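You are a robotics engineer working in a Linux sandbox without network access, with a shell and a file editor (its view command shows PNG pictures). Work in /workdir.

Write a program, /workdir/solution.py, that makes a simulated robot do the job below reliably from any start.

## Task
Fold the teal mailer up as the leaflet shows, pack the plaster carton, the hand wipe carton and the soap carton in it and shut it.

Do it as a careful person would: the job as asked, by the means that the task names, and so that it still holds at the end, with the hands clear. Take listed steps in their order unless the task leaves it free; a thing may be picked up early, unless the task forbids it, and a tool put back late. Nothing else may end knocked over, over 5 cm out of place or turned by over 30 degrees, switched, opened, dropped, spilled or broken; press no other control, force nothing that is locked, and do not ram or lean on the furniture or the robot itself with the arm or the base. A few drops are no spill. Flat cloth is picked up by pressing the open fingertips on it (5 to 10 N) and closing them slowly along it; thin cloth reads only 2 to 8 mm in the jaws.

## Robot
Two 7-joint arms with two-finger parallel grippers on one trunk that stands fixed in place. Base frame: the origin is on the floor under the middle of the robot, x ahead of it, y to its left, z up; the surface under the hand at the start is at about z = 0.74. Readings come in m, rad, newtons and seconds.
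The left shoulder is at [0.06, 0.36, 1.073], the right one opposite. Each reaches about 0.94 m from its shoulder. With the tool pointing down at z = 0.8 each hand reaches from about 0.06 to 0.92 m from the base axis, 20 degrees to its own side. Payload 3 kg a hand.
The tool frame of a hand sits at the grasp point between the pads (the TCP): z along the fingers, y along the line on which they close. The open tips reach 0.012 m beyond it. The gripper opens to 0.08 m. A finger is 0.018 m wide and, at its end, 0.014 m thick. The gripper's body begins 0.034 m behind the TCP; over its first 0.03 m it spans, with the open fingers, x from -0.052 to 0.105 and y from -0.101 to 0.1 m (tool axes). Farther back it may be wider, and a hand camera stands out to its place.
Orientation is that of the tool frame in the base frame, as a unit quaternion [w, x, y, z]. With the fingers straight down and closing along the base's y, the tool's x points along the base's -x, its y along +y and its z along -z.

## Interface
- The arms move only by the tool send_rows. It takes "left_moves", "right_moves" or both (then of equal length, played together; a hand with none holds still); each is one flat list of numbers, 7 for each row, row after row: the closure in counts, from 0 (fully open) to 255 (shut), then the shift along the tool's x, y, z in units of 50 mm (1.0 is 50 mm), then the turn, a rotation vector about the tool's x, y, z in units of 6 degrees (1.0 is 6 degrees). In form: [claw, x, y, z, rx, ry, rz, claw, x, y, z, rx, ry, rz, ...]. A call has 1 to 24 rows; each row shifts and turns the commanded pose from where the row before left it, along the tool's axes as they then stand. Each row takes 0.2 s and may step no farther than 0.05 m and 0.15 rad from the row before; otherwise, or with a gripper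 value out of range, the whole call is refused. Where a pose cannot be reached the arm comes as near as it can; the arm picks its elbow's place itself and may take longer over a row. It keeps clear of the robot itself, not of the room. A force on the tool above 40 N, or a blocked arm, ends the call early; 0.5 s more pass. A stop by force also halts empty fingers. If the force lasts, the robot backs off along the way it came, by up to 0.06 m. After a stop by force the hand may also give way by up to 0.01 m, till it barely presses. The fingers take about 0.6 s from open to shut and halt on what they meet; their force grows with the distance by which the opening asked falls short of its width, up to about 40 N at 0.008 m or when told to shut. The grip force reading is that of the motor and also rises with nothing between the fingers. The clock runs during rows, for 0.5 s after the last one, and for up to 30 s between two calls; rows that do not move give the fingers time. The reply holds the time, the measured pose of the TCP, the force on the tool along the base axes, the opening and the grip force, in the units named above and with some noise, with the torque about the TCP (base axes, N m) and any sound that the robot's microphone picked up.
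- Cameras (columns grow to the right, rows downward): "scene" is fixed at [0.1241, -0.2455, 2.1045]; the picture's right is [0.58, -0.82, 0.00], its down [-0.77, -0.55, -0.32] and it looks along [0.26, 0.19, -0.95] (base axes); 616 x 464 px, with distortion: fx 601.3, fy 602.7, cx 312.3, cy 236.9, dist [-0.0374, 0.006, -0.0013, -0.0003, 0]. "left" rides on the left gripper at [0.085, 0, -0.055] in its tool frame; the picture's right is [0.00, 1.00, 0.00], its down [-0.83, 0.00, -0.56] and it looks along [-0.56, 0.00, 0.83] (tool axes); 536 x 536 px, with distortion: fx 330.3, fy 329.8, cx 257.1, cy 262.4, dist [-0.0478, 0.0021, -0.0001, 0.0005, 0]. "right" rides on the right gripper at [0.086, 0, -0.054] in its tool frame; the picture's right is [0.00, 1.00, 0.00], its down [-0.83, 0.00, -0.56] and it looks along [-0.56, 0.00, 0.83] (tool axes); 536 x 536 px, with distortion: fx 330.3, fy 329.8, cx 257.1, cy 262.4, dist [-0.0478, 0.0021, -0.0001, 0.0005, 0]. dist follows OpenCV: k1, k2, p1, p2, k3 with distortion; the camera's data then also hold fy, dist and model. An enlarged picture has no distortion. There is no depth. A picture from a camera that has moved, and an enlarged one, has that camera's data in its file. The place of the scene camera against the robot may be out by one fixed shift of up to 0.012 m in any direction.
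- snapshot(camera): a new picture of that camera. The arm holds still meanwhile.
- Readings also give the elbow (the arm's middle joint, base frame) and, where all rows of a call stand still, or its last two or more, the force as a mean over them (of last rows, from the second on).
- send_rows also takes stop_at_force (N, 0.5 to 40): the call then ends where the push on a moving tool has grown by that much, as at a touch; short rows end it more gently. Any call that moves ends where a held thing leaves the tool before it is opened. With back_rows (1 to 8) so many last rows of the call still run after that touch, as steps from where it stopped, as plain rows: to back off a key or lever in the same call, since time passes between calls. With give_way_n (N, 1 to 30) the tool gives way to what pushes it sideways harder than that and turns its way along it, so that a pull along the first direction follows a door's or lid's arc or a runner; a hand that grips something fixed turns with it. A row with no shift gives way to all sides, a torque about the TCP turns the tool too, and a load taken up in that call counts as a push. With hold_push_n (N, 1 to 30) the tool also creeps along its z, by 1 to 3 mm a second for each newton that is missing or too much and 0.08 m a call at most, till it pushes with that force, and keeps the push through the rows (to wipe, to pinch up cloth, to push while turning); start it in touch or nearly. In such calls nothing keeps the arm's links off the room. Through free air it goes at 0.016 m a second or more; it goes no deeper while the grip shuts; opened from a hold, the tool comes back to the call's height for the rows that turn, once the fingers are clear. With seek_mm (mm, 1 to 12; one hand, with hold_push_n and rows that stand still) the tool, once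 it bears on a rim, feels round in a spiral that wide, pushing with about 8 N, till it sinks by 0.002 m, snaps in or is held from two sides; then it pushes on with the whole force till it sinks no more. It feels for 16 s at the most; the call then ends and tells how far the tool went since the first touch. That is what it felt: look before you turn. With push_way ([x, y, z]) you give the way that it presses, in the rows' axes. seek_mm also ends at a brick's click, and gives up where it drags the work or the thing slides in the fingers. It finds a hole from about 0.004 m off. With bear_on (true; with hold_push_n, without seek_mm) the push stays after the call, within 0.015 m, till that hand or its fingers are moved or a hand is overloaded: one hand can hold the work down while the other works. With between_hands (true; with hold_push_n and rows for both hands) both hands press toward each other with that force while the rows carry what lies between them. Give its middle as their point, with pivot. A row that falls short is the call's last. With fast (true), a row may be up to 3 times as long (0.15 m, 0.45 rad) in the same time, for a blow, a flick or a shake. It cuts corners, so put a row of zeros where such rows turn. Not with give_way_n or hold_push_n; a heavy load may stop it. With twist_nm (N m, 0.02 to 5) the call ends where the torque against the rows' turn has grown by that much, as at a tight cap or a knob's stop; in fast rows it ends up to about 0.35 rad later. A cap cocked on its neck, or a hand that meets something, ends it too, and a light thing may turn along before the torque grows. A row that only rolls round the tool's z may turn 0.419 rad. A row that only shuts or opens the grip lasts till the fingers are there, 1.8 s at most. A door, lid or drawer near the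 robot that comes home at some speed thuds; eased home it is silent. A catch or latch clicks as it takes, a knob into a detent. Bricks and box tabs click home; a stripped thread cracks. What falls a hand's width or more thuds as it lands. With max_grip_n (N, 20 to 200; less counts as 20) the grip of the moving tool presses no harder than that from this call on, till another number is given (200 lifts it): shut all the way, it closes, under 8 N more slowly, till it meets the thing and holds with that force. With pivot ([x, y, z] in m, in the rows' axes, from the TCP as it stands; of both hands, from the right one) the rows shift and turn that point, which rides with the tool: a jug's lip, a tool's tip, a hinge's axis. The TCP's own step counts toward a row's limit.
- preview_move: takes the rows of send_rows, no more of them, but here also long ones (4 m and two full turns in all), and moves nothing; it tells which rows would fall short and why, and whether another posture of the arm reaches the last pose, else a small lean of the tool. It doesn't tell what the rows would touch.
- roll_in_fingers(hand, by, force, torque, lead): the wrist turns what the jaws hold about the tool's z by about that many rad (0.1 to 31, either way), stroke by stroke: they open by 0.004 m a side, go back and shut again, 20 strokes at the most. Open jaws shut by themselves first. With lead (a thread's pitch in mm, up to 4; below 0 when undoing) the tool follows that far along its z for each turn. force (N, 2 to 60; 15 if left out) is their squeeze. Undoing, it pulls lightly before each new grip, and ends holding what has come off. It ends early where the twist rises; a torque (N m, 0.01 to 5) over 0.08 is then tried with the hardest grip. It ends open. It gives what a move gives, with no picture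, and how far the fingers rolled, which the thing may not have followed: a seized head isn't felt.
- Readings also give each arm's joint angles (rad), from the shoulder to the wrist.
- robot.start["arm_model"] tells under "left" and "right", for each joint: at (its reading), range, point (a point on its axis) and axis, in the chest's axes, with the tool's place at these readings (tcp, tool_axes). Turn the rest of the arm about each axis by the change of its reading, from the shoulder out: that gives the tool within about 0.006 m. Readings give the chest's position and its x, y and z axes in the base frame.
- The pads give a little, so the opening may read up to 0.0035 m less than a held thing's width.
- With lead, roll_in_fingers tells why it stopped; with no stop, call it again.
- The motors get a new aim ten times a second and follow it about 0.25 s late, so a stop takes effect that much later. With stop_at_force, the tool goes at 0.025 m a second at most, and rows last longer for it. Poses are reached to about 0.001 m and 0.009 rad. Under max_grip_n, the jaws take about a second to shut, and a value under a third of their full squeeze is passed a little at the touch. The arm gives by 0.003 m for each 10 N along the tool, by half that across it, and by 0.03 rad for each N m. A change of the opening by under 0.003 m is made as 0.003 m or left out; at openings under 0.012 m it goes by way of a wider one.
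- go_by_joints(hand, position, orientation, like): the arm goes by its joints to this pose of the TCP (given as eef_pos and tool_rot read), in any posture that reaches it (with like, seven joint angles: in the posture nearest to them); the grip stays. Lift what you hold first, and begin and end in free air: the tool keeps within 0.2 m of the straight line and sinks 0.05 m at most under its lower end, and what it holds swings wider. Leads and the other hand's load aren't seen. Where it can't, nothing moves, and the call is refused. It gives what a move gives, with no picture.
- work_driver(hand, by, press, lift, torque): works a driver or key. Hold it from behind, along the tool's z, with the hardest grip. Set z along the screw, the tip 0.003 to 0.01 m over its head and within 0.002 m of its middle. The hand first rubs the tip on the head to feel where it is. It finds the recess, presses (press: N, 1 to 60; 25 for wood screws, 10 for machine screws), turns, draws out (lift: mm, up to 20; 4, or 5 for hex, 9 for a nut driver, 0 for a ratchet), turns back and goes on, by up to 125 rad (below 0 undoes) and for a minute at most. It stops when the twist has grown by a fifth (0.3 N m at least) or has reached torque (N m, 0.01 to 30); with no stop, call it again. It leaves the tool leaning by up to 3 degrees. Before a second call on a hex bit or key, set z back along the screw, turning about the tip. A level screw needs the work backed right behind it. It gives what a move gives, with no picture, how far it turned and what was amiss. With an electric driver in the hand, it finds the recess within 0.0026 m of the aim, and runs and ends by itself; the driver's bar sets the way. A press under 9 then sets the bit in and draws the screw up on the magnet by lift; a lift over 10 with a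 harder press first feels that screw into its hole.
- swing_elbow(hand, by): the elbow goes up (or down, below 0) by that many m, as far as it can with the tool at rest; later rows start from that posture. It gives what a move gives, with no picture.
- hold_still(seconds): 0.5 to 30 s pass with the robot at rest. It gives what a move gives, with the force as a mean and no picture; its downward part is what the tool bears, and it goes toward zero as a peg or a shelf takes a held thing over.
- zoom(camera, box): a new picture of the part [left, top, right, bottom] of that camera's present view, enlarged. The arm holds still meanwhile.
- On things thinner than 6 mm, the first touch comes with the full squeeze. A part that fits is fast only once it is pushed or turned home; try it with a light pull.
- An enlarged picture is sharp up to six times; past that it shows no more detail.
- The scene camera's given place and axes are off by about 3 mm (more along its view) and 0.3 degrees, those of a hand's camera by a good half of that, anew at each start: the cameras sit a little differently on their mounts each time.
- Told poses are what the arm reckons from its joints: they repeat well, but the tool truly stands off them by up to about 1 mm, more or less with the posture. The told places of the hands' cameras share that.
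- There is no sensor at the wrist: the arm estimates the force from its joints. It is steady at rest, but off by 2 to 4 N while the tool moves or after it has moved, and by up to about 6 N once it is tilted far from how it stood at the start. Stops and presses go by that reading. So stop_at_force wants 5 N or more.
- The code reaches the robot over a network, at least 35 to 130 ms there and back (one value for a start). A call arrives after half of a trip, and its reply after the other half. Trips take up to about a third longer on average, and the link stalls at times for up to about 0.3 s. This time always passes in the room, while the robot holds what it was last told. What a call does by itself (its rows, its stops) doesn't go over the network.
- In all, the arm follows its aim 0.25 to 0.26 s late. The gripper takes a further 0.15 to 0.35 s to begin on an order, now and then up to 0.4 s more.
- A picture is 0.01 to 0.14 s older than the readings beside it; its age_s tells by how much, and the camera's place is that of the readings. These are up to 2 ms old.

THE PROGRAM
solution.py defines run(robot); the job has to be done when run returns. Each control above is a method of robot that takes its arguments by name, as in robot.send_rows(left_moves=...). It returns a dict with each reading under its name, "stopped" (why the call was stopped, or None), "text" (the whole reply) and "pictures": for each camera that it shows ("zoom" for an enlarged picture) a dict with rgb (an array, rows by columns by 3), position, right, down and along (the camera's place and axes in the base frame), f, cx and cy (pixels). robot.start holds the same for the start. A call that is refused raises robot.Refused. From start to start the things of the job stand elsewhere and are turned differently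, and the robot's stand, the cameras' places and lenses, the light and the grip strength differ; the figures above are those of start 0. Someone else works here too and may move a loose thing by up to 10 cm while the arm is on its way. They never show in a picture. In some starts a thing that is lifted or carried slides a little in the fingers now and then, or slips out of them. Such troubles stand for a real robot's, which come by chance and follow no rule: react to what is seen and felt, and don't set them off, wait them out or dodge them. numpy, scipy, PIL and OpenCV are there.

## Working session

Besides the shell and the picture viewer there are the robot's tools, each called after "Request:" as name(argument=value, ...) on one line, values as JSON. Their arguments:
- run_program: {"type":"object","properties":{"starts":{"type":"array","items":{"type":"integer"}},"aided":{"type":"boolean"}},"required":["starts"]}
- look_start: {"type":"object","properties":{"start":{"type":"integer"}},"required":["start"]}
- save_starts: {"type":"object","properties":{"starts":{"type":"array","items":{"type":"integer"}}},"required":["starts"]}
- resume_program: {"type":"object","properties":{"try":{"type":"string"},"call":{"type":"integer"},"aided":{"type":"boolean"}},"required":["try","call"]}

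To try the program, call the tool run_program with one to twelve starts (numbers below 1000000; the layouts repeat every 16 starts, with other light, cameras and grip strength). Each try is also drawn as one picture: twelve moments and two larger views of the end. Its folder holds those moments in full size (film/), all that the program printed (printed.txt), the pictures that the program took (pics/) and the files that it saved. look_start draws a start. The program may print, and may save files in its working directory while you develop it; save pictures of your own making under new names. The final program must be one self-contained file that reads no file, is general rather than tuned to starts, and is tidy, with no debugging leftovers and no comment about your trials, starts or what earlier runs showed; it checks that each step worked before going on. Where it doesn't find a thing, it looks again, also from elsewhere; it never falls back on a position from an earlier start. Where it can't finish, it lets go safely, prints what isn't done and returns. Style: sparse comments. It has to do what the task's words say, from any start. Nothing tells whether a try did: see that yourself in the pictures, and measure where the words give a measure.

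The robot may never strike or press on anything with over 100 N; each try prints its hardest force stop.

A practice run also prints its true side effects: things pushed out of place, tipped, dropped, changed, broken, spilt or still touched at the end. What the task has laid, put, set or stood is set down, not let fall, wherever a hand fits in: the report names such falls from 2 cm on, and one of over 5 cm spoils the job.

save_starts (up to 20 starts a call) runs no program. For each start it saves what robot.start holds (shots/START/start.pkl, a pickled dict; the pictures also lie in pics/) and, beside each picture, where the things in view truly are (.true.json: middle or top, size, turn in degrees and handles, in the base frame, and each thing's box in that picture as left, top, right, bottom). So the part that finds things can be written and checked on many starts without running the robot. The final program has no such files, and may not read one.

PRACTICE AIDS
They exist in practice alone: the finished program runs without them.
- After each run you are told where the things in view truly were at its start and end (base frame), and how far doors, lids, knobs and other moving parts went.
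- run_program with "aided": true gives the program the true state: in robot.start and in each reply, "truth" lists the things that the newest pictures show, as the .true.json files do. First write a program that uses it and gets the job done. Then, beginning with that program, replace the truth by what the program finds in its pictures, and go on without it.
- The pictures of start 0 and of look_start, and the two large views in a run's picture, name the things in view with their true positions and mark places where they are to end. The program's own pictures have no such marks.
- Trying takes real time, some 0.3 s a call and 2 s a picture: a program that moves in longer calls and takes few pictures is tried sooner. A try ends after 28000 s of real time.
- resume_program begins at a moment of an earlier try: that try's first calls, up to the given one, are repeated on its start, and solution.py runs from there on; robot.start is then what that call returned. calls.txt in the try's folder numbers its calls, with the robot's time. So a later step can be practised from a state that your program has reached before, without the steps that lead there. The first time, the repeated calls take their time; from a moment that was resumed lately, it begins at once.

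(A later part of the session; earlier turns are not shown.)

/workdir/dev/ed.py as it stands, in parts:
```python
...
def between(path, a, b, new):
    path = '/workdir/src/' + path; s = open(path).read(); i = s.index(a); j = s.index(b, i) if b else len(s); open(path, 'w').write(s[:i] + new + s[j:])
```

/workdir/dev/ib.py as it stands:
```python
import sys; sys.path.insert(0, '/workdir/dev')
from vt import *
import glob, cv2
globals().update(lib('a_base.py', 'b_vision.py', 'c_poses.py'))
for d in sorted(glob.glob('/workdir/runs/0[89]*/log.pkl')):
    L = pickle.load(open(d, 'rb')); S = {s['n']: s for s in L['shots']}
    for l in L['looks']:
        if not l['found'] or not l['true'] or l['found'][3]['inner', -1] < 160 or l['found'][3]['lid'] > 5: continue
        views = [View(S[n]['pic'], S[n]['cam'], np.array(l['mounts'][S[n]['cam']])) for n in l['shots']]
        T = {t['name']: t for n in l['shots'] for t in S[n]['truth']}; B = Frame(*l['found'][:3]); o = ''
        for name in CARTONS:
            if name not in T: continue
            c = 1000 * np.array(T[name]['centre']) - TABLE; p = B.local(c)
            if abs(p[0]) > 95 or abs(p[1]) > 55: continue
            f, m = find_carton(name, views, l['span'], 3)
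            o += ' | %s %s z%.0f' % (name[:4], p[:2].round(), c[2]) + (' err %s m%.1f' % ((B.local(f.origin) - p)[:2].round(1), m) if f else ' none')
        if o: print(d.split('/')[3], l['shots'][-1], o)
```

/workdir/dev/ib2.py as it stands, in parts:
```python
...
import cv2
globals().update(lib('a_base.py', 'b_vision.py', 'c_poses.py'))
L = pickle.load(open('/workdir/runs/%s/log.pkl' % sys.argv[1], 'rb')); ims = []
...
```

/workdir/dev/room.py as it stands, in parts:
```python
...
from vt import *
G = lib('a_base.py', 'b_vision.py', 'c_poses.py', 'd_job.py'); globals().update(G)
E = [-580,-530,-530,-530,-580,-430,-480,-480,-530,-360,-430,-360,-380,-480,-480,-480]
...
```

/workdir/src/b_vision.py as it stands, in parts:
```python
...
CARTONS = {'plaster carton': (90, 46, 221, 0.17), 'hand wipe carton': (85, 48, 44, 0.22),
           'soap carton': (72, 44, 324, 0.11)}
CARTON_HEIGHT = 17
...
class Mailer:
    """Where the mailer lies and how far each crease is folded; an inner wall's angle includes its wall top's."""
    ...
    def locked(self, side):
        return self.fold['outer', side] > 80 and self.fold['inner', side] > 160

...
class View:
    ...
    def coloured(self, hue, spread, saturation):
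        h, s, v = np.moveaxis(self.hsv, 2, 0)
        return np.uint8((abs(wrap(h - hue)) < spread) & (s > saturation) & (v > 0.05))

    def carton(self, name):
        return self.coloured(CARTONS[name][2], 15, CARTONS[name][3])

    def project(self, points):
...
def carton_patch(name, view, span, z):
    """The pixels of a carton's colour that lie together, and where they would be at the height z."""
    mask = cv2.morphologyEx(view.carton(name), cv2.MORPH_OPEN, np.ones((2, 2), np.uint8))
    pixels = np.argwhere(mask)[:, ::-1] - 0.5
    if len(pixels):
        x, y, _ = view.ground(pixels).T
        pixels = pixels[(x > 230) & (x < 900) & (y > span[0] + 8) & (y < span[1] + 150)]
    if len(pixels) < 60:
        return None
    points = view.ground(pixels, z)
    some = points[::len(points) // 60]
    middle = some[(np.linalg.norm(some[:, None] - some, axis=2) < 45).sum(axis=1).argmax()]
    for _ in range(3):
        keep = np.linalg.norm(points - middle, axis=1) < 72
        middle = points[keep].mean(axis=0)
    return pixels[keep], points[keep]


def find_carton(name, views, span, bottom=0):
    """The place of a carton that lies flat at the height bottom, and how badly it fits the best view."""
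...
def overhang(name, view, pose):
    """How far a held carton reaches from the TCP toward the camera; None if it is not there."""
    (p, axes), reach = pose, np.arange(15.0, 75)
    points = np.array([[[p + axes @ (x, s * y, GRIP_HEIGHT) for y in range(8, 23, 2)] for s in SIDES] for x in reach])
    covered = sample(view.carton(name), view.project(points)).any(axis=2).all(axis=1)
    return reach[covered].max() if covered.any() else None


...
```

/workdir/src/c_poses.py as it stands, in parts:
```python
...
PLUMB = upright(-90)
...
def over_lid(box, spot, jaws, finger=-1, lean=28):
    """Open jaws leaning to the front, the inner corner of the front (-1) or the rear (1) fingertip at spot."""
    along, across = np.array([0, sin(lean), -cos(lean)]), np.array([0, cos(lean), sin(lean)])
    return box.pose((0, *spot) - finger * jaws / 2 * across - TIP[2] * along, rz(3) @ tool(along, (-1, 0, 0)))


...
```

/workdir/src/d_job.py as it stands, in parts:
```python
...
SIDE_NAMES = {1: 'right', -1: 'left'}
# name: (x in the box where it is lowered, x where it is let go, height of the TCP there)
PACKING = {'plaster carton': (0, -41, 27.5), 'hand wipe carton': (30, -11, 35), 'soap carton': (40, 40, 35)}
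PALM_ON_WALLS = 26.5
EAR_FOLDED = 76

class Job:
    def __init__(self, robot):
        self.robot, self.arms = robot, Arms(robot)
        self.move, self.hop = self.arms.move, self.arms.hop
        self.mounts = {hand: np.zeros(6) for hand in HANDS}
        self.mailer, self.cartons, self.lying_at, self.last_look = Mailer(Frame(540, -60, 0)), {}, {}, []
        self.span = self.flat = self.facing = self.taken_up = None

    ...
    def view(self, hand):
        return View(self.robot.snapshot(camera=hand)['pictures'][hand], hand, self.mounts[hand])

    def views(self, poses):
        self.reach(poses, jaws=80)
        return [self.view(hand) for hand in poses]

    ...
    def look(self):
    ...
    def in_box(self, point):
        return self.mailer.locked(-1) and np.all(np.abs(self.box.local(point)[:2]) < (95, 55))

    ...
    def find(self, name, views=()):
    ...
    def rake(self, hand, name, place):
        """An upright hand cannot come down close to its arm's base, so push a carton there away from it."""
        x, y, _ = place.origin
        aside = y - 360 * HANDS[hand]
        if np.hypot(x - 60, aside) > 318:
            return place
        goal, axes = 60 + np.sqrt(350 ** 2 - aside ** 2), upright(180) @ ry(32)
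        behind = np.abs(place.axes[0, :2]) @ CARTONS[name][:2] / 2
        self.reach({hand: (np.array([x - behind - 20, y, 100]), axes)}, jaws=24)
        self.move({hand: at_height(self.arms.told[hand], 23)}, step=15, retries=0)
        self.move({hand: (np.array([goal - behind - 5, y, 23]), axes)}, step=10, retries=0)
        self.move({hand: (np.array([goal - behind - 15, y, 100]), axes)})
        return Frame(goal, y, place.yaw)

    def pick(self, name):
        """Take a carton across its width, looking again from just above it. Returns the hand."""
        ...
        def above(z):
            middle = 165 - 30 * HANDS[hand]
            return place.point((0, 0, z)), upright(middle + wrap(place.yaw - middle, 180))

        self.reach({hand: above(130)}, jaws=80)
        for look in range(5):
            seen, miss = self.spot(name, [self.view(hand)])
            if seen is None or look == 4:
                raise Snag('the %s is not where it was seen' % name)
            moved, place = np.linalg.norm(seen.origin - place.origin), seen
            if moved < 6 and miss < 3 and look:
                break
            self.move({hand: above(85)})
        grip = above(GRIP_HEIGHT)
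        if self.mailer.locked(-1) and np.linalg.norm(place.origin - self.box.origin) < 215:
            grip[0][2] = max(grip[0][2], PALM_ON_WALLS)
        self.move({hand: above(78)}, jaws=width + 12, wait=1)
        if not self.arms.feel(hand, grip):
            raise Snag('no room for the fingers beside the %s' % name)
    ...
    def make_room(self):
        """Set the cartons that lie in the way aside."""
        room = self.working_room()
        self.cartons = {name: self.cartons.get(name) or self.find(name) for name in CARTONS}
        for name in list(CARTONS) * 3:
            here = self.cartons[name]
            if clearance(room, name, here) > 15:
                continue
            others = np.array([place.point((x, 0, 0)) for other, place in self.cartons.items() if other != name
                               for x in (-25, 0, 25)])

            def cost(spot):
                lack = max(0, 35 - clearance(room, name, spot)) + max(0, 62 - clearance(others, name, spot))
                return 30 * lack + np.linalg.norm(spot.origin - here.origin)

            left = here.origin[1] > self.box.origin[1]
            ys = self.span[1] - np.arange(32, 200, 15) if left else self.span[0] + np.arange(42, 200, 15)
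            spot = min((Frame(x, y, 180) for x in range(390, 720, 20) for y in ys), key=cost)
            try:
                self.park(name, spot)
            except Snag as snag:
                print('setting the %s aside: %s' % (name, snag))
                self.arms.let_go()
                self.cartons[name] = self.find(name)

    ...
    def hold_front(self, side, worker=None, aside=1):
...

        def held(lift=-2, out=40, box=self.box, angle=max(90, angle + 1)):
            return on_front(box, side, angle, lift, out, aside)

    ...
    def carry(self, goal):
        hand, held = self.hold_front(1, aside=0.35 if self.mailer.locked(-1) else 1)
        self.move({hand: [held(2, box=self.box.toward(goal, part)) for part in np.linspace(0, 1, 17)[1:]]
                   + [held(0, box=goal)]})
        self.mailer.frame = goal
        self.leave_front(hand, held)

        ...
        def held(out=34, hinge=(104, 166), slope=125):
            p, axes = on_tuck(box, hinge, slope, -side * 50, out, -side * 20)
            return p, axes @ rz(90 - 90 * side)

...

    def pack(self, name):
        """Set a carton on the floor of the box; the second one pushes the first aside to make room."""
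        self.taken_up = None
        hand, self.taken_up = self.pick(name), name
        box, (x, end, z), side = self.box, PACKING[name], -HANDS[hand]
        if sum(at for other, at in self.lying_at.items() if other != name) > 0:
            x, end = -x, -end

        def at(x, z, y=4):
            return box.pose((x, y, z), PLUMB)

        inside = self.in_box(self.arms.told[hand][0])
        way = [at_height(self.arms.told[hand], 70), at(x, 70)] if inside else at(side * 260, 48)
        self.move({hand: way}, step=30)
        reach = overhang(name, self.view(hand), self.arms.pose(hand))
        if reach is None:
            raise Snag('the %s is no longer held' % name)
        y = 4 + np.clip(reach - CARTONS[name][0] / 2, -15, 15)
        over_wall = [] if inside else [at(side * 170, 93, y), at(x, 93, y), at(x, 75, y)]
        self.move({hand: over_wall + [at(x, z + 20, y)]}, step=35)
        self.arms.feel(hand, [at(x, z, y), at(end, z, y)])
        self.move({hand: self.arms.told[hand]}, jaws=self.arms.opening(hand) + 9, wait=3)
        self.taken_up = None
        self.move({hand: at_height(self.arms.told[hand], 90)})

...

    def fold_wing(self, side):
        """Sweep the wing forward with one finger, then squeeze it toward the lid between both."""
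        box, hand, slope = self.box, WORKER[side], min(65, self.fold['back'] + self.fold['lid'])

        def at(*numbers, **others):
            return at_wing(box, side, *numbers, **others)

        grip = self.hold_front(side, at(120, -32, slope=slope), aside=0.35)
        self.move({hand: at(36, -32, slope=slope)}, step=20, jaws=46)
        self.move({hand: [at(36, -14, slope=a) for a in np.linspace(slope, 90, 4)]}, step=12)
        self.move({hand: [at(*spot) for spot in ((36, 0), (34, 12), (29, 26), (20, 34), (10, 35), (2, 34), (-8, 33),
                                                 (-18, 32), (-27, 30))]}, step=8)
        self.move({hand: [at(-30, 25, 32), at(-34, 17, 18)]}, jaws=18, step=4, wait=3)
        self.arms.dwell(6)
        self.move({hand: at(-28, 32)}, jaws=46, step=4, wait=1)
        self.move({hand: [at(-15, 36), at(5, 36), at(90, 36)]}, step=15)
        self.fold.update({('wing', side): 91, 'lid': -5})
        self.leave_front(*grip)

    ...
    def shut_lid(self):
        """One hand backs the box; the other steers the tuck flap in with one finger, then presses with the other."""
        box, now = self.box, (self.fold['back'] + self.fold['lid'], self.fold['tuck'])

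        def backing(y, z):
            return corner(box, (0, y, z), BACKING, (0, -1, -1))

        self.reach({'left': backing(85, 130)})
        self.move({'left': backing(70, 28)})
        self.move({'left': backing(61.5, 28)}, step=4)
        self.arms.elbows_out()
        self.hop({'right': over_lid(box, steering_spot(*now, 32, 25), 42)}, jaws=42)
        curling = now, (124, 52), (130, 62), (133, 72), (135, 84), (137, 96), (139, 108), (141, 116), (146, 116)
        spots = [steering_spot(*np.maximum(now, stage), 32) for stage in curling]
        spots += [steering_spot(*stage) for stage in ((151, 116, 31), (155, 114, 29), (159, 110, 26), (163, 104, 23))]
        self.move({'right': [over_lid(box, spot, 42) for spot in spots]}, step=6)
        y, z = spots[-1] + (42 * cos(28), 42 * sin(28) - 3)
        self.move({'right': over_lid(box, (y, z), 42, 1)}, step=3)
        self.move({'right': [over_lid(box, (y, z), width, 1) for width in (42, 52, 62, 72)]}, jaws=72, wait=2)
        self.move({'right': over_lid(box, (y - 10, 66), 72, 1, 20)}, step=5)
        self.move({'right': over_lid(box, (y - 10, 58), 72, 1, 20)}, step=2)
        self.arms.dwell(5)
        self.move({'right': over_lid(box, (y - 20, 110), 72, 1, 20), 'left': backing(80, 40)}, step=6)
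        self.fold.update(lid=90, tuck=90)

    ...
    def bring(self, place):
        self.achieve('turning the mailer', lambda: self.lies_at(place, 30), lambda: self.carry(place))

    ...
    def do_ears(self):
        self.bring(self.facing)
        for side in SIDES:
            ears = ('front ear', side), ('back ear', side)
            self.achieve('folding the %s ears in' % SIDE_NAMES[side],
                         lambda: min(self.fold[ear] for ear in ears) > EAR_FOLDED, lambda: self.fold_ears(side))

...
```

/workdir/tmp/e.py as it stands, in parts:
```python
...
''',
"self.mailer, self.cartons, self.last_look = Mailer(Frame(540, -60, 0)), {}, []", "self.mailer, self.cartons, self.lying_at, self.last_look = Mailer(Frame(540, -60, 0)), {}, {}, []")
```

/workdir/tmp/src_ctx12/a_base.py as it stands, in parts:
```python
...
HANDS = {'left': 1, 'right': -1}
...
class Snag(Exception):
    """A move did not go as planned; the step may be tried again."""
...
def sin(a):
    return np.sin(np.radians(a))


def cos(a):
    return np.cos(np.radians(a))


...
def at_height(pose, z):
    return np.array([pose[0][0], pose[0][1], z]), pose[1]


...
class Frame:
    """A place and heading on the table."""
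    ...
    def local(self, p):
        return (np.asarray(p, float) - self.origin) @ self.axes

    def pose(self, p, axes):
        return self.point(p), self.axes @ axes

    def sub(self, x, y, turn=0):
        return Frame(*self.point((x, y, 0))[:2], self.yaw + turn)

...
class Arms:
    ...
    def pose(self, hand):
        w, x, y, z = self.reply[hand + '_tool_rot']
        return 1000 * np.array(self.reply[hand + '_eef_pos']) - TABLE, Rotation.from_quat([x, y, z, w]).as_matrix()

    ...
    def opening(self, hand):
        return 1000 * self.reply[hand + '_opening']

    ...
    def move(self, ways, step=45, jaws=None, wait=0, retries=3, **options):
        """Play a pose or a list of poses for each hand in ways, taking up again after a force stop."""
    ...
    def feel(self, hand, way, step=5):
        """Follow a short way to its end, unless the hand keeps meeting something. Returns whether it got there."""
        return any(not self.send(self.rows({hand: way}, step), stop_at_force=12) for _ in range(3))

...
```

```bash
cd /workdir && python3 - <<'EOF'
import sys; sys.path.insert(0, 'dev')
from ed import *
sub('b_vision.py', """    def carton(self, name):
        return self.coloured(CARTONS[name][2], 15, CARTONS[name][3])
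""", """    def carton(self, name, boxed=False):
        \"\"\"The pixels of a carton's colour. The flutes along the box's rim are a pale yellow, too.\"\"\"
        hue, saturation = CARTONS[name][2:]
        return self.coloured(hue, 15, 0.45 if boxed and hue < 60 else saturation)
""", "cv2.morphologyEx(view.carton(name), cv2", "cv2.morphologyEx(view.carton(name, z > CARTON_HEIGHT), cv2")
sub('d_job.py', """# name: (x in the box where it is lowered, x where it is let go, height of the TCP there)
PACKING = {'plaster carton': (0, -41, 27.5), 'hand wipe carton': (30, -11, 35), 'soap carton': (40, 40, 35)}
PALM_ON_WALLS = 26.5
""", """PALM_ON_WALLS = 26.5
""",
"self.mailer, self.cartons, self.lying_at, self.last_look = Mailer(Frame(540, -60, 0)), {}, {}, []", "self.mailer, self.cartons, self.last_look = Mailer(Frame(540, -60, 0)), {}, []",
"if np.hypot(x - 60, aside) > 318:", "if np.hypot(x - 60, aside) > 328:",
"np.sqrt(350 ** 2 - aside ** 2)", "np.sqrt(360 ** 2 - aside ** 2)",
"if moved < 6 and miss < 3 and look:", "if moved < 6 and miss < 3 * look:",
"""            spot = min((Frame(x, y, 180) for x in range(390, 720, 20) for y in ys), key=cost)
""", """            spot = min((Frame(x, y, 180) for x in range(390, 720, 20) for y in ys
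                        if np.hypot(x - 60, abs(y) - 360) > 348), key=cost)
""",
"        def held(lift=-2, out=40, box=self.box,", "        def held(lift=-2, out=50 if self.mailer.locked(-1) else 40, box=self.box,",
"""        self.bring(self.facing)
        for name in PACKING:
""", """        for name in CARTONS:
            self.bring(self.facing)
""",
"""        y, z = spots[-1] + (42 * cos(28), 42 * sin(28) - 3)
        self.move({'right': over_lid(box, (y, z), 42, 1)}, step=3)
        self.move({'right': [over_lid(box, (y, z), width, 1) for width in (42, 52, 62, 72)]}, jaws=72, wait=2)
        self.move({'right': over_lid(box, (y - 10, 66), 72, 1, 20)}, step=5)
""", """        self.move({'right': [over_lid(box, spots[-1], 42, -1, lean) for lean in range(26, 13, -2)]})
        y, z = spots[-1] + (42 * cos(14), 42 * sin(14))
        self.move({'right': [over_lid(box, (y, z), width, 1, 14) for width in (42, 52, 62, 72)]}, jaws=72, wait=2)
        self.move({'right': over_lid(box, (y - 10, 66), 72, 1, 20)}, step=5)
""")
between('d_job.py', "    def pack(self, name):", "    def fold_wing(self, side):", '''    def contents(self, views, but=None):
        """For each carton that lies in the box, its x there."""
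        places = {name: find_carton(name, views, self.span, 3)[0] for name in CARTONS if name != but}
        return {name: self.box.local(place.origin)[0] for name, place in places.items()
                if place is not None and self.in_box(place.origin)}

    def spread(self, name):
        """Part the two other cartons in the box with the backs of the fingers. Returns where they lie then."""
        def at(x, z):
            return {'right': self.box.pose((x, 4, z), PLUMB)}

        others = sorted(self.contents(self.views(at(0, 130)), name).values())
        for _ in range(2):
            if len(others) < 2 or not 76 < others[1] - others[0] < 98:
                break
            x = np.mean(others)
            self.move(at(x, 40), jaws=0, step=15)
            if self.arms.feel('right', at(x, 27.5)['right']):
                self.move(at(x, 27.5), jaws=28, wait=3)
                self.move(at(x, 27.5), jaws=20, wait=1)
            self.move(at(x, 70))
            self.move(at(0, 130), jaws=80, wait=2)
            others = sorted(self.contents([self.view('right')], name).values())
        return others

    def berth(self, name):
        """The x in the box with most room for a carton, and how far down the hand can go there."""
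        others = list(self.contents(self.last_look, name).values())
        others = self.spread(name) if len(others) == 2 else others
        room, x = max((min((abs(x - other) for other in others), default=99), x) for x in range(-41, 42))
        return x, 28 if room > 68 else 34 if room > 47 else 41

    def stand_clear(self, name):
        """Take the box away from a carton that has fallen too close beside it for the fingers."""
        place = self.cartons[name] = self.cartons.get(name) or self.find(name, self.last_look)
        x, y, _ = self.box.local(place.origin)
        if 95 < abs(x) < 180 and abs(y) < 140:
            self.carry(self.box.sub(x - 205 * np.sign(x), 0))
            self.look()

    def pack(self, name):
        """Set a carton on the floor of the box, straight from above."""
        self.stand_clear(name)
        (x, z), self.taken_up = self.berth(name), None
        hand, self.taken_up = self.pick(name), name
        box, side = self.box, -HANDS[hand]

        def at(x, z, y=4):
            return box.pose((x, y, z), PLUMB)

        inside = self.in_box(self.arms.told[hand][0])
        way = [at_height(self.arms.told[hand], 70), at(x, 70)] if inside else at(side * 260, 48)
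        self.move({hand: way}, step=30)
        reach = overhang(name, self.view(hand), self.arms.pose(hand))
        if reach is None:
            raise Snag('the %s is no longer held' % name)
        y = 4 + np.clip(reach - CARTONS[name][0] / 2, -15, 15)
        over_wall = [] if inside else [at(side * 170, 93, y), at(x, 93, y), at(x, 75, y)]
        self.move({hand: over_wall + [at(x, z + 20, y)]}, step=35)
        self.arms.feel(hand, at(x, z, y))
        self.move({hand: self.arms.told[hand]}, jaws=self.arms.opening(hand) + 9, wait=3)
        self.taken_up = None
        self.move({hand: at_height(self.arms.told[hand], 90)})

    def packed(self, name):
        """A carton that has slipped from the fingers into the box is still to be taken up and set down."""
        return name != self.taken_up and name in self.contents(self.last_look)

''')
EOF
python3 dev/ib2.py 090_start22; python3 dev/ib.py 2>/dev/null | awk 'NR%4==0' | head -24;  python3 dev/room.py; python3 dev/res.py 092_start3003 379; src/mk.sh a_base.py b_vision.py c_poses.py d_job.py e_run.py r_state.py z_dev.py x_lid.py
```

```text
292 right [ 64. -80. 190.]  | plas [59.4  4.9] m0.8 true [59.  3. 11.] | hand [ 39.8 -51. ] m14.5 true [361.  65.   8.]
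294 right [ 62. -79. 145.]  | plas [59.4  5.2] m0.8 true [59.  3. 11.] | hand [ 49.7 -47.9] m13.1 true [361.  65.   8.]
339 right [ 25. -82. 206.]  | plas [61.2  5.1] m3.5 true [58.  3. 11.] | hand [ 17.5 -15.3] m13.1 true [23.  3. 23.]
341 right [  55. -101.  144.]  | plas [71.8 11.9] m3.3 true [58.  3. 11.] | hand [ 31.6 -18.9] m10.4 true [23.  3. 23.]
345 right [ 26. -76. 144.]  | plas [64.1  5.8] m3.4 true [58.  3. 11.] | hand [ 42.8 -16.8] m14.5 true [23.  3. 23.]
347 right [  71. -100.  144.]  | plas [56.6  8.9] m3.8 true [58.  3. 11.] | hand [ 30.  -18.3] m9.1 true [23.  3. 23.]
371 left [-43. -83. 190.]  | plas [68.5  4.2] m4.7 true [59.  3. 11.] | hand [ 41.  -17.2] m13.5 true [24.  3. 23.] | soap [-40.1   6.2] m1.2 true [-39.   5.  11.]
373 left [-42. -81. 145.]  | plas [63.9  8.6] m6.8 true [59.  3. 11.] | hand [ 25.6 -12.9] m7.7 true [24.  3. 23.] | soap [-39.8   7. ] m1.0 true [-39.   5.  11.]
379 left [ 38. -84. 109.]  | plas [120.4  10.2] m6.2 true [110.   1.  11.] | hand [ 84.6 -10.1] m7.7 true [75.  2. 23.] | soap [40.3 13.5] m6.4 true [41.  2. 34.]
081_start1 317  | plas [-59.   5.] z11 err [-6.2  0.1] m1.7 | hand [-12.  12.] z11 err [-3.3  0.7] m1.8 | soap [39. 10.] z11 err [5.6 1.9] m2.6
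081_start10 282  | plas [-59.  -8.] z11 err [-2.8 -0.3] m1.9 | hand [-11.   1.] z11 err [-0.2 -0.3] m1.6
081_start10 350  | plas [-58.  -6.] z11 err [-4.1 22.6] m6.1 | hand [-10.   4.] z11 err [-0.   5.7] m2.2 | soap [42.  7.] z11 err [-0.5  4.6] m1.7
081_start4 287  | plas [-41.  -8.] z11 err [-2.9 -0.9] m0.9
081_start4 329  | plas [-41.  -8.] z11 err [-3.2 -1.1] m1.0
081_start4 371  | plas [-41.  -7.] z11 err [-3.2 -1.1] m1.0
084_start4 254  | plas [-41.  -8.] z11 err [-3.6 -1.2] m0.8
084_start4 334  | plas [-60.  -7.] z11 err [-7.7 -0.4] m2.4 | hand [-13.   3.] z11 err [-3.9  0. ] m2.0 | soap [36.  3.] z11 err [6.8 0.6] m2.8
085_start15 317  | plas [-39.  -8.] z11 err [-4.4 -1.6] m1.2 | hand [12. 14.] z11 err [4.3 0.6] m2.9 | soap [46.  8.] z23 err [-5.2 -0.2] m1.0
085_start15 378  | plas [-39.  -6.] z11 err [-3.2 16.4] m4.5 | hand [11. 14.] z11 err [-1.7  5.2] m2.1 | soap [57.  9.] z20 err [1.1 9.1] m1.8
085_start2 316  | plas [-57.   1.] z11 err [-5.1  0.8] m2.0 | hand [-10.  -7.] z11 err [-4.7 -0.2] m1.8 | soap [ 40. -12.] z11 err [-3.2  0.8] m1.8
086_start19 307  | plas [-58.   3.] z11 err [-6.5 -0.5] m2.2 | hand [-11.   5.] z11 err [-2.7 -0. ] m1.5
086_start19 375  | plas [-59.   3.] z11 err [-6. 15.] m3.7 | hand [-12.   5.] z11 err [-0.6  6.1] m1.9 | soap [39. -1.] z11 err [-0.9  8.4] m2.0
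086_start22 344  | plas [-60.   2.] z11 err [-2.8 -0.8] m1.8 | hand [-12.  -9.] z11 err [-3.1 -0.3] m1.5 | soap [41.  4.] z11 err [6.  1.1] m2.3
086_start23 279  | plas [-60.   7.] z11 err [-5.1 -1.1] m2.0 | hand [-12.  12.] z11 err [-1.   0.1] m1.5
086_start23 347  | plas [-59.  10.] z11 err [-3.9  6.3] m2.5 | hand [-11.  15.] z11 err [ 0.4 -1.1] m0.9 | soap [40. -3.] z11 err [0.2 9.1] m3.4
086_start28 331  | plas [-58.   3.] z11 err [-6.2  0.2] m1.4 | hand [-10.  10.] z11 err [-3.7  1.5] m1.6 | soap [40.  6.] z11 err [7.  1.2] m2.7
090_start22 302  | plas [59.  3.] z11 err [2.6 0.7] m1.0
090_start22 369  | plas [59.  3.] z11 err [29.4 -0.4] m7.8 | hand [24.  3.] z23 err [7.8 1.3] m0.8 | soap [-39.   5.] z11 err [-3.  -0.5] m1.6
0 hs ['p 383 -421 c20', 'h 490 -538 c44', 's 390 188 c46']
1 ph ['p 390 -473 c45', 'h 610 -473 c39', 's 393 213 c48']
2 ph ['p 390 -473 c45', 'h 690 -398 c40', 's 355 201 c62']
3 phs ['p 390 -473 c45', 'h 610 -473 c39', 's 690 238 c36']
4 ps ['p 430 -538 c45', 'h 335 -358 c29', 's 390 158 c35']
5 phs ['p 610 -388 c35', 'h 710 -313 c45', 's 410 278 c34']
6 phs ['p 650 -438 c35', 'h 710 -348 c32', 's 610 288 c44']
7 phs ['p 610 -438 c35', 'h 710 -363 c45', 's 630 288 c44']
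8 ph ['p 390 -473 c45', 'h 610 -473 c39', 's 397 225 c19']
9 phhh ['p 710 -273 c37', 'h 410 -318 c11', 's 418 295 c22']
10 phs ['p 710 -313 c45', 'h 610 -388 c34', 's 610 338 c44']
11 phhh ['p 690 -288 c40', 'h 410 -318 c11', 's 399 323 c20']
12 phs ['p 690 -338 c47', 'h 710 -263 c27', 's 410 388 c34']
13 phs ['p 690 -408 c45', 'h 410 -423 c27', 's 390 243 c54']
14 phs ['p 690 -363 c35', 'h 410 -423 c27', 's 610 288 c44']
15 ph ['p 610 -438 c35', 'h 710 -363 c45', 's 409 231 c28']
[378, 379] [513.4572925287953, -29.26979742246211, -21.139712839772898]
```

Request:
resume_program(try="092_start3003", call=379, aided=true)

```text
start 3003: the program ran to its end; ended at 793 s after 31 calls; force stops 0; side effects: none; picture: runs/097_start3003/film.png
truly, at the start (base frame, m): teal mailer middle [0.522, 0.083, 0.741], turned -87.0 degrees; plaster carton middle [0.392, -0.173, 0.748], turned -124.0 degrees; teal mailer inside top [0.526, 0.083, 0.743], turned -87.0 degrees; hand wipe carton middle [0.565, -0.211, 0.748], turned 16.0 degrees; soap carton middle [0.399, 0.323, 0.748], turned 144.0 degrees; teal mailer right inner wall middle [0.533, -0.111, 0.741], turned to 0.0 degrees (shut 90.0, open 0.0); teal mailer right wall top middle [0.531, -0.079, 0.741], turned to 0.0 degrees (shut 90.0, open 0.0); teal mailer left outer wall middle [0.514, 0.213, 0.741], turned to -0.0 degrees (shut 90.0, open 0.0); teal mailer left wall top middle [0.512, 0.245, 0.741], turned to 0.0 degrees (shut 90.0, open 0.0); teal mailer left inner wall middle [0.511, 0.277, 0.741], turned to 0.0 degrees (shut 90.0, open 0.0); teal mailer right outer wall middle [0.529, -0.047, 0.741], turned to -0.0 degrees (shut 90.0, open 0.0); teal mailer right back ear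 middle [0.615, -0.036, 0.741], turned to 0.0 degrees (shut 90.0, open 0.0); teal mailer left front ear middle [0.428, 0.201, 0.741], turned to -0.0 degrees (shut 90.0, open 0.0); teal mailer left back ear middle [0.601, 0.211, 0.741], turned to 0.0 degrees (shut 90.0, open 0.0); teal mailer front wall middle [0.434, 0.078, 0.741], turned to 0.0 degrees (shut 90.0, open 0.0); teal mailer back wall middle [0.61, 0.088, 0.741], turned to -0.0 degrees (shut 90.0, open 0.0)
truly, at the end (base frame, m): teal mailer middle [0.511, -0.033, 0.741], turned -20.0 degrees; teal mailer back wall middle [0.531, 0.022, 0.771], turned to 91.1 degrees (shut 90.0, open 0.0); teal mailer tuck flap middle [0.491, -0.086, 0.772], turned to 89.8 degrees (shut 90.0, open 0.0); teal mailer front wall middle [0.49, -0.089, 0.77], turned to 89.2 degrees (shut 90.0, open 0.0); teal mailer lid middle [0.511, -0.032, 0.799], turned to 89.8 degrees (shut 90.0, open 0.0); teal mailer right back ear middle [0.613, -0.036, 0.769], turned to 89.5 degrees (shut 90.0, open 0.0); teal mailer right inner wall middle [0.599, -0.065, 0.771], turned to 91.6 degrees (shut 90.0, open 0.0); teal mailer right wall top middle [0.602, -0.066, 0.8], turned to 87.7 degrees (shut 90.0, open 0.0); teal mailer left wall top middle [0.419, 0.001, 0.799], turned to 91.7 degrees (shut 90.0, open 0.0); teal mailer left front ear middle [0.407, -0.031, 0.77], turned to 89.5 degrees (shut 90.0, open 0.0); teal mailer right outer wall middle [0.606, -0.067, 0.771], turned to 89.5 degrees (shut 90.0, open 0.0); teal mailer left lid wing middle [0.427, -0.003, 0.777], turned to 90.6 degrees (shut 90.0, open 0.0); teal mailer left inner wall middle [0.422, -0.001, 0.771], turned to 87.6 degrees (shut 90.0, open 0.0); teal mailer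 left outer wall middle [0.416, 0.002, 0.771], turned to 89.5 degrees (shut 90.0, open 0.0); mailer leaflet middle [0.913, 0.013, 0.873], turned -86.0 degrees
truly, parts that move: teal mailer right inner wall turns from 90 (shut) to 0 (open) degrees: 0 at the start, 0 to 91.6 on the way, 91.6 at the end; teal mailer right wall top turns from 90 (shut) to 0 (open) degrees: 0 at the start, 0 to 87.7 on the way, 87.7 at the end; teal mailer left outer wall turns from 90 (shut) to 0 (open) degrees: -0 at the start, -0 to 89.5 on the way, 89.5 at the end; teal mailer left wall top turns from 90 (shut) to 0 (open) degrees: 0 at the start, 0 to 91.8 on the way, 91.7 at the end; teal mailer left inner wall turns from 90 (shut) to 0 (open) degrees: 0 at the start, 0 to 87.6 on the way, 87.6 at the end; teal mailer right outer wall turns from 90 (shut) to 0 (open) degrees: -0 at the start, -0 to 89.5 on the way, 89.5 at the end; teal mailer right back ear turns from 90 (shut) to 0 (open) degrees: 0 at the start, 0 to 89.5 on the way, 89.5 at the end; teal mailer left front ear turns from 90 (shut) to 0 (open) degrees: -0 at the start, -0 to 89.5 on the way, 89.5 at the end
before plast [-60.  -5.  11.] -89 hand  [-12.   5.  11.] -90 soap  [40.  9. 11.] -90
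tf=103 bw=91 l=67 fw=90 llw=91 rlw=91 riw=92 lwt=92 rwt=88 row=90 liw=88 rbe=90 lfe=90 rfe=90 low=90 tilt 0
bw=90 tf=100 l=73 fw=89 rbe=90 llw=91 lwt=92 rwt=88 riw=92 lfe=90 rfe=90 row=90 liw=88 low=90 tilt 0
tf=100 bw=90 l=73 fw=89 rbe=90 llw=91 rwt=88 lwt=92 lfe=90 rfe=90 row=90 liw=88 low=90 riw=92 tilt 0
tf=95 bw=91 fw=89 l=84 rbe=90 llw=91 rfe=90 lfe=90 rwt=88 lwt=92 riw=92 liw=88 row=90 low=90 tilt 0
tf=90 bw=91 fw=89 l=90 rbe=90 rfe=90 lfe=90 llw=91 rwt=88 riw=92 lwt=92 liw=88 row=90 low=90 tilt 0
```

```bash
cd /workdir && cat runs/092_start1001/printed.txt; grep -n "reach\b.*out of\|out of reach" runs/09[12]*/moves.txt runs/08[5-7]*/moves.txt | cut -c1-330; grep -n "park\|pick" runs/092_start1001/moves.txt | head -30 | cut -c1-200
```

```text
moving the blank: stopped in row 13 (left hand): the force on the tool passed its limit at 40 N (the readings are from after the stop); the commanded pose is now the measured one
packing the plaster carton: the right hand fell short
done
runs/092_start1001/moves.txt:53:73 t180 elbows_out:236 l[-177   82   62] e1.8 F[-1  0 -1] o0 r[177 -81  63] e0.2 F[1 0 1] o0 | right hand out of reach, approached as far as the arm can: row 1
runs/092_start1001/moves.txt:235:282 t640 pick:949 r[ 340 -143  123] e38.2 F[ 1 -1  2] o80 | right hand out of reach, approached as far as the arm can: row 1 (row 1: the arm would meet the robot's body; short by 0.017 m and 0.0 rad)
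runs/092_start3003/moves.txt:30:44 t69 elbows_out:236 l[-177   81   63] e0.5 F[ 0  2 -1] o0 r[178 -81  64] e1.0 F[-1 -2  1] o0 | right hand out of reach, approached as far as the arm can: row 1
runs/085_start3/moves.txt:37:51 t83 elbows_out:226 l[-177   81   63] e0.3 F[0 1 0] o0 r[179 -81  64] e1.5 F[1 0 0] o0  M[ 0 -1] -0 t0 | right hand out of reach, approached as far as the arm can: row 1
runs/085_start3/moves.txt:171:205 t428 hold_tuck:1173 l[-95 146 292] e155.1 F[1 1 1] o60 r[195   2 291] e195.3 F[-1 -1 -1] o0  M[0 0] -1 t0 | left hand out of reach, approached as far as the arm can: row 7 (row 7: the arm is stretched; short by 0.01 m and 0.035 rad)
runs/085_start3/moves.txt:173:207 t434 hold_tuck:1173 l[-157  154  280] e171.1 F[1 2 2] o60 r[285 -26 278] e180.2 F[-1 -1  0] o0  M[0 0] -1 t0 | left hand out of reach, approached as far as the arm can: row 9 (row 9: the arm is stretched; short by 0.025 m and 0.052 rad)
runs/085_start3/moves.txt:175:211 t443 hold_tuck:1173 l[-98 145 292] e159.7 F[1 2 1] o60 r[195   2 291] e194.6 F[ 0  0 -1] o0  M[0 0] -1 t0 | left hand out of reach, approached as far as the arm can: row 7 (row 7: the arm is stretched; short by 0.012 m and 0.035 rad)
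runs/085_start3/moves.txt:177:213 t449 hold_tuck:1173 l[-160  152  279] e176.5 F[-1  1  2] o60 r[285 -27 277] e179.5 F[ 0 -1  0] o0  M[0 0] -1 t0 | left hand out of reach, approached as far as the arm can: row 9 (row 9: the arm is stretched; short by 0.03 m and 0.07 rad)
runs/085_start3/moves.txt:180:218 t463 hold_tuck:1173 l[-98 144 292] e162.4 F[0 1 1] o60 r[196   1 290] e195.5 F[ 0 -2 -1] o0  M[0 0] -1 t0 | left hand out of reach, approached as far as the arm can: row 7 (row 7: the arm is stretched; short by 0.014 m and 0.052 rad)
runs/085_start3/moves.txt:182:220 t469 hold_tuck:1173 l[-160  151  279] e178.9 F[1 1 0] o60 r[286 -26 278] e181.5 F[ 0 -1  0] o0  M[0 0] -1 t0 | left hand out of reach, approached as far as the arm can: row 9 (row 9: the arm is stretched; short by 0.032 m and 0.07 rad)
runs/085_start3/moves.txt:236:290 t633 hold_tuck:1173 l[-95 139 295] e146.1 F[0 1 1] o60 r[197   1 294] e197.8 F[-1 -1  0] o0  M[ 1 -1] -0 t0 | left hand out of reach, approached as far as the arm can: row 7 (row 7: the arm is stretched; short by 0.007 m and 0.035 rad)
runs/085_start3/moves.txt:238:292 t640 hold_tuck:1173 l[-152  146  278] e159.0 F[2 1 1] o60 r[286 -27 277] e179.4 F[ 0 -2 -1] o0  M[ 1 -1] -0 t0 | left hand out of reach, approached as far as the arm can: row 9 (row 9: the arm is stretched; short by 0.021 m and 0.035 rad)
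runs/085_start3/moves.txt:241:297 t650 hold_tuck:1173 l[-98 137 294] e151.1 F[0 2 2] o60 r[195   1 292] e197.1 F[0 0 0] o0  M[ 0 -1] -0 t0 | left hand out of reach, approached as far as the arm can: row 7 (row 7: the arm is stretched; short by 0.01 m and 0.035 rad)
runs/085_start3/moves.txt:243:299 t656 hold_tuck:1173 l[-158  143  278] e167.7 F[ 1 -1 -1] o60 r[285 -27 277] e179.8 F[-1 -3 -1] o0  M[ 0 -1] -0 t0 | left hand out of reach, approached as far as the arm can: row 9 (row 9: the arm is stretched; short by 0.027 m and 0.052 rad)
runs/085_start3/moves.txt:246:304 t664 hold_tuck:1173 l[-97 137 293] e150.7 F[0 0 1] o60 r[196   1 292] e196.6 F[-1 -1  0] o0  M[ 0 -1] -0 t0 | left hand out of reach, approached as far as the arm can: row 7 (row 7: the arm is stretched; short by 0.011 m and 0.052 rad)
runs/085_start3/moves.txt:248:306 t670 hold_tuck:1173 l[-158  143  280] e168.5 F[0 0 0] o60 r[285 -27 277] e180.3 F[ 0 -3  0] o0  M[ 0 -1] -0 t0 | left hand out of reach, approached as far as the arm can: row 9 (row 9: the arm is stretched; short by 0.028 m and 0.052 rad)
runs/085_start3/moves.txt:355:423 t924 roll_side:1197 l[-49  66 220] e34.4 F[-1  0  0] o60 r[ 78  -4 137] e0.9 F[-1  0 -1] o76  M[ 0 -6] 0 t0 | left hand out of reach, approached as far as the arm can: row 2 (row 2: the arm would meet the other arm; short by 0.033 m and 0.0 rad)
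runs/085_start3/moves.txt:358:426 t928 let_go:239 l[-65  41 256] e63.0 F[-1  1 -1] o80 r[ 78  -4 137] e1.0 F[-1  0 -1] o76  M[ 0 -6] 0 t0 | left hand out of reach, approached as far as the arm can: row 4 (row 4: the arm would meet the other arm; short by 0.008 m and 0.0 rad)
runs/085_start3/moves.txt:407:477 t1032 roll_side:1197 l[-49  68 217] e37.1 F[-2  2 -2] o60 r[ 77  -3 138] e2.0 F[-3  1 -1] o76 B=73 M[ 0 -4] 0 t0 | left hand out of reach, approached as far as the arm can: row 1 (row 1: the arm would meet the other arm; short by 0.004 m and 0.0 rad)
runs/085_start3/moves.txt:410:480 t1037 let_go:239 l[-65  43 253] e63.9 F[-1  1  0] o80 r[ 77  -4 138] e2.0 F[-3  1 -1] o76  M[ 0 -4] 0 t0 | left hand out of reach, approached as far as the arm can: row 4 (row 4: the arm would meet the other arm; short by 0.009 m and 0.0 rad)
runs/086_start19/moves.txt:48:65 t105 elbows_out:226 l[-178   80   63] e1.2 F[ 1  2 -4] o0 r[178 -80  64] e1.2 F[-1 -1 -1] o0  M[1 1] 0 t0 | right hand out of reach, approached as far as the arm can: row 1
runs/086_start23/moves.txt:204:244 t499 elbows_out:226 l[-402  -67  299] e1.0 F[ 0 -2 -2] o80 r[ 310 -147  132] e2.1 F[ 0 -2 -1] o80  M[-1 -2] 0 t0 | right hand out of reach, approached as far as the arm can: row 1
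6:12 t26 pick:941 l[ 111 -397  300] e1.1 F[ 0  0 -1] o80 r[182 358 130] e0.6 F[-1  2  1] o80
10:17 t35 pick:949 r[182 359  85] e0.4 F[1 1 1] o80
11:19 t37 pick:953 r[182 360  78] e0.4 F[1 1 1] o58
13:21 t42 pick:956 r[182 360  20] e0.3 F[0 0 1] o44
14:22 t43 pick:959 r[182 361  48] e0.6 F[-1  1 -1] o44
15:23 t44 park:965 r[156 466  49] e1.1 F[ 0  1 -1] o44
16:24 t46 park:966 r[156 466  22] e1.4 F[0 1 0] o44
17:25 t47 park:967 r[156 467  22] e1.3 F[0 0 0] o80
18:26 t49 park:968 r[157 466  91] e1.1 F[0 1 0] o80
19:28 t51 pick:941 l[ 110 -398  300] e1.1 F[ 0  1 -2] o80 r[156 467 271] e0.7 F[0 1 0] o80
20:29 t56 pick:941 l[ 111 -398  300] e0.8 F[-2  0  0] o80 r[-42 365 130] e0.7 F[0 1 1] o80
21:31 t57 pick:949 r[-43 366  86] e0.7 F[0 1 1] o80
22:33 t59 pick:953 r[-43 366  78] e0.6 F[0 0 1] o60
24:35 t64 pick:956 r[-43 366  21] e0.8 F[0 0 1] o46
25:36 t65 pick:959 r[-42 366  49] e1.3 F[ 0  1 -1] o46
26:37 t68 park:965 r[-143  416   50] e1.5 F[1 1 0] o46
27:38 t70 park:966 r[-143  416   22] e1.2 F[0 1 1] o46
28:39 t72 park:967 r[-143  416   22] e1.0 F[0 1 1] o80
29:40 t73 park:968 r[-143  416   91] e0.7 F[0 1 0] o80
234:280 t639 pick:941 l[-399  -87  298] e3.0 F[ 0  2 -1] o80 r[ 340 -143  129] e2.2 F[ 2 -1  2] o80
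235:282 t640 pick:949 r[ 340 -143  123] e38.2 F[ 1 -1  2] o80 | right hand out of reach, approached as far as the arm can: row 1 (row 1: the arm would meet the robot's body; short by 0.017 m and 0.0 r
241:292 t657 pick:941 l[-400  -86  301] e0.8 F[ 0  2 -2] o80 r[ 339 -142  130] e0.7 F[ 2 -1  2] o80
242:294 t659 pick:949 r[ 342 -142   85] e1.2 F[ 1 -1  0] o80
243:296 t660 pick:953 r[ 341 -142   78] e0.6 F[ 0 -1  1] o58
245:298 t665 pick:956 r[ 341 -142   21] e1.4 F[ 1 -1  1] o44
246:299 t666 pick:959 r[ 341 -142   49] e0.8 F[ 0 -1  0] o44
254:310 t687 pick:941 l[-399  -85  301] e1.2 F[ 0 -1 -2] o80 r[295 157 130] e0.6 F[1 0 1] o80
255:312 t688 pick:949 r[295 157  86] e1.0 F[1 0 1] o80
256:314 t690 pick:953 r[295 157  79] e1.0 F[1 0 1] o60
258:316 t694 pick:956 r[295 157  22] e1.6 F[2 0 1] o46
```

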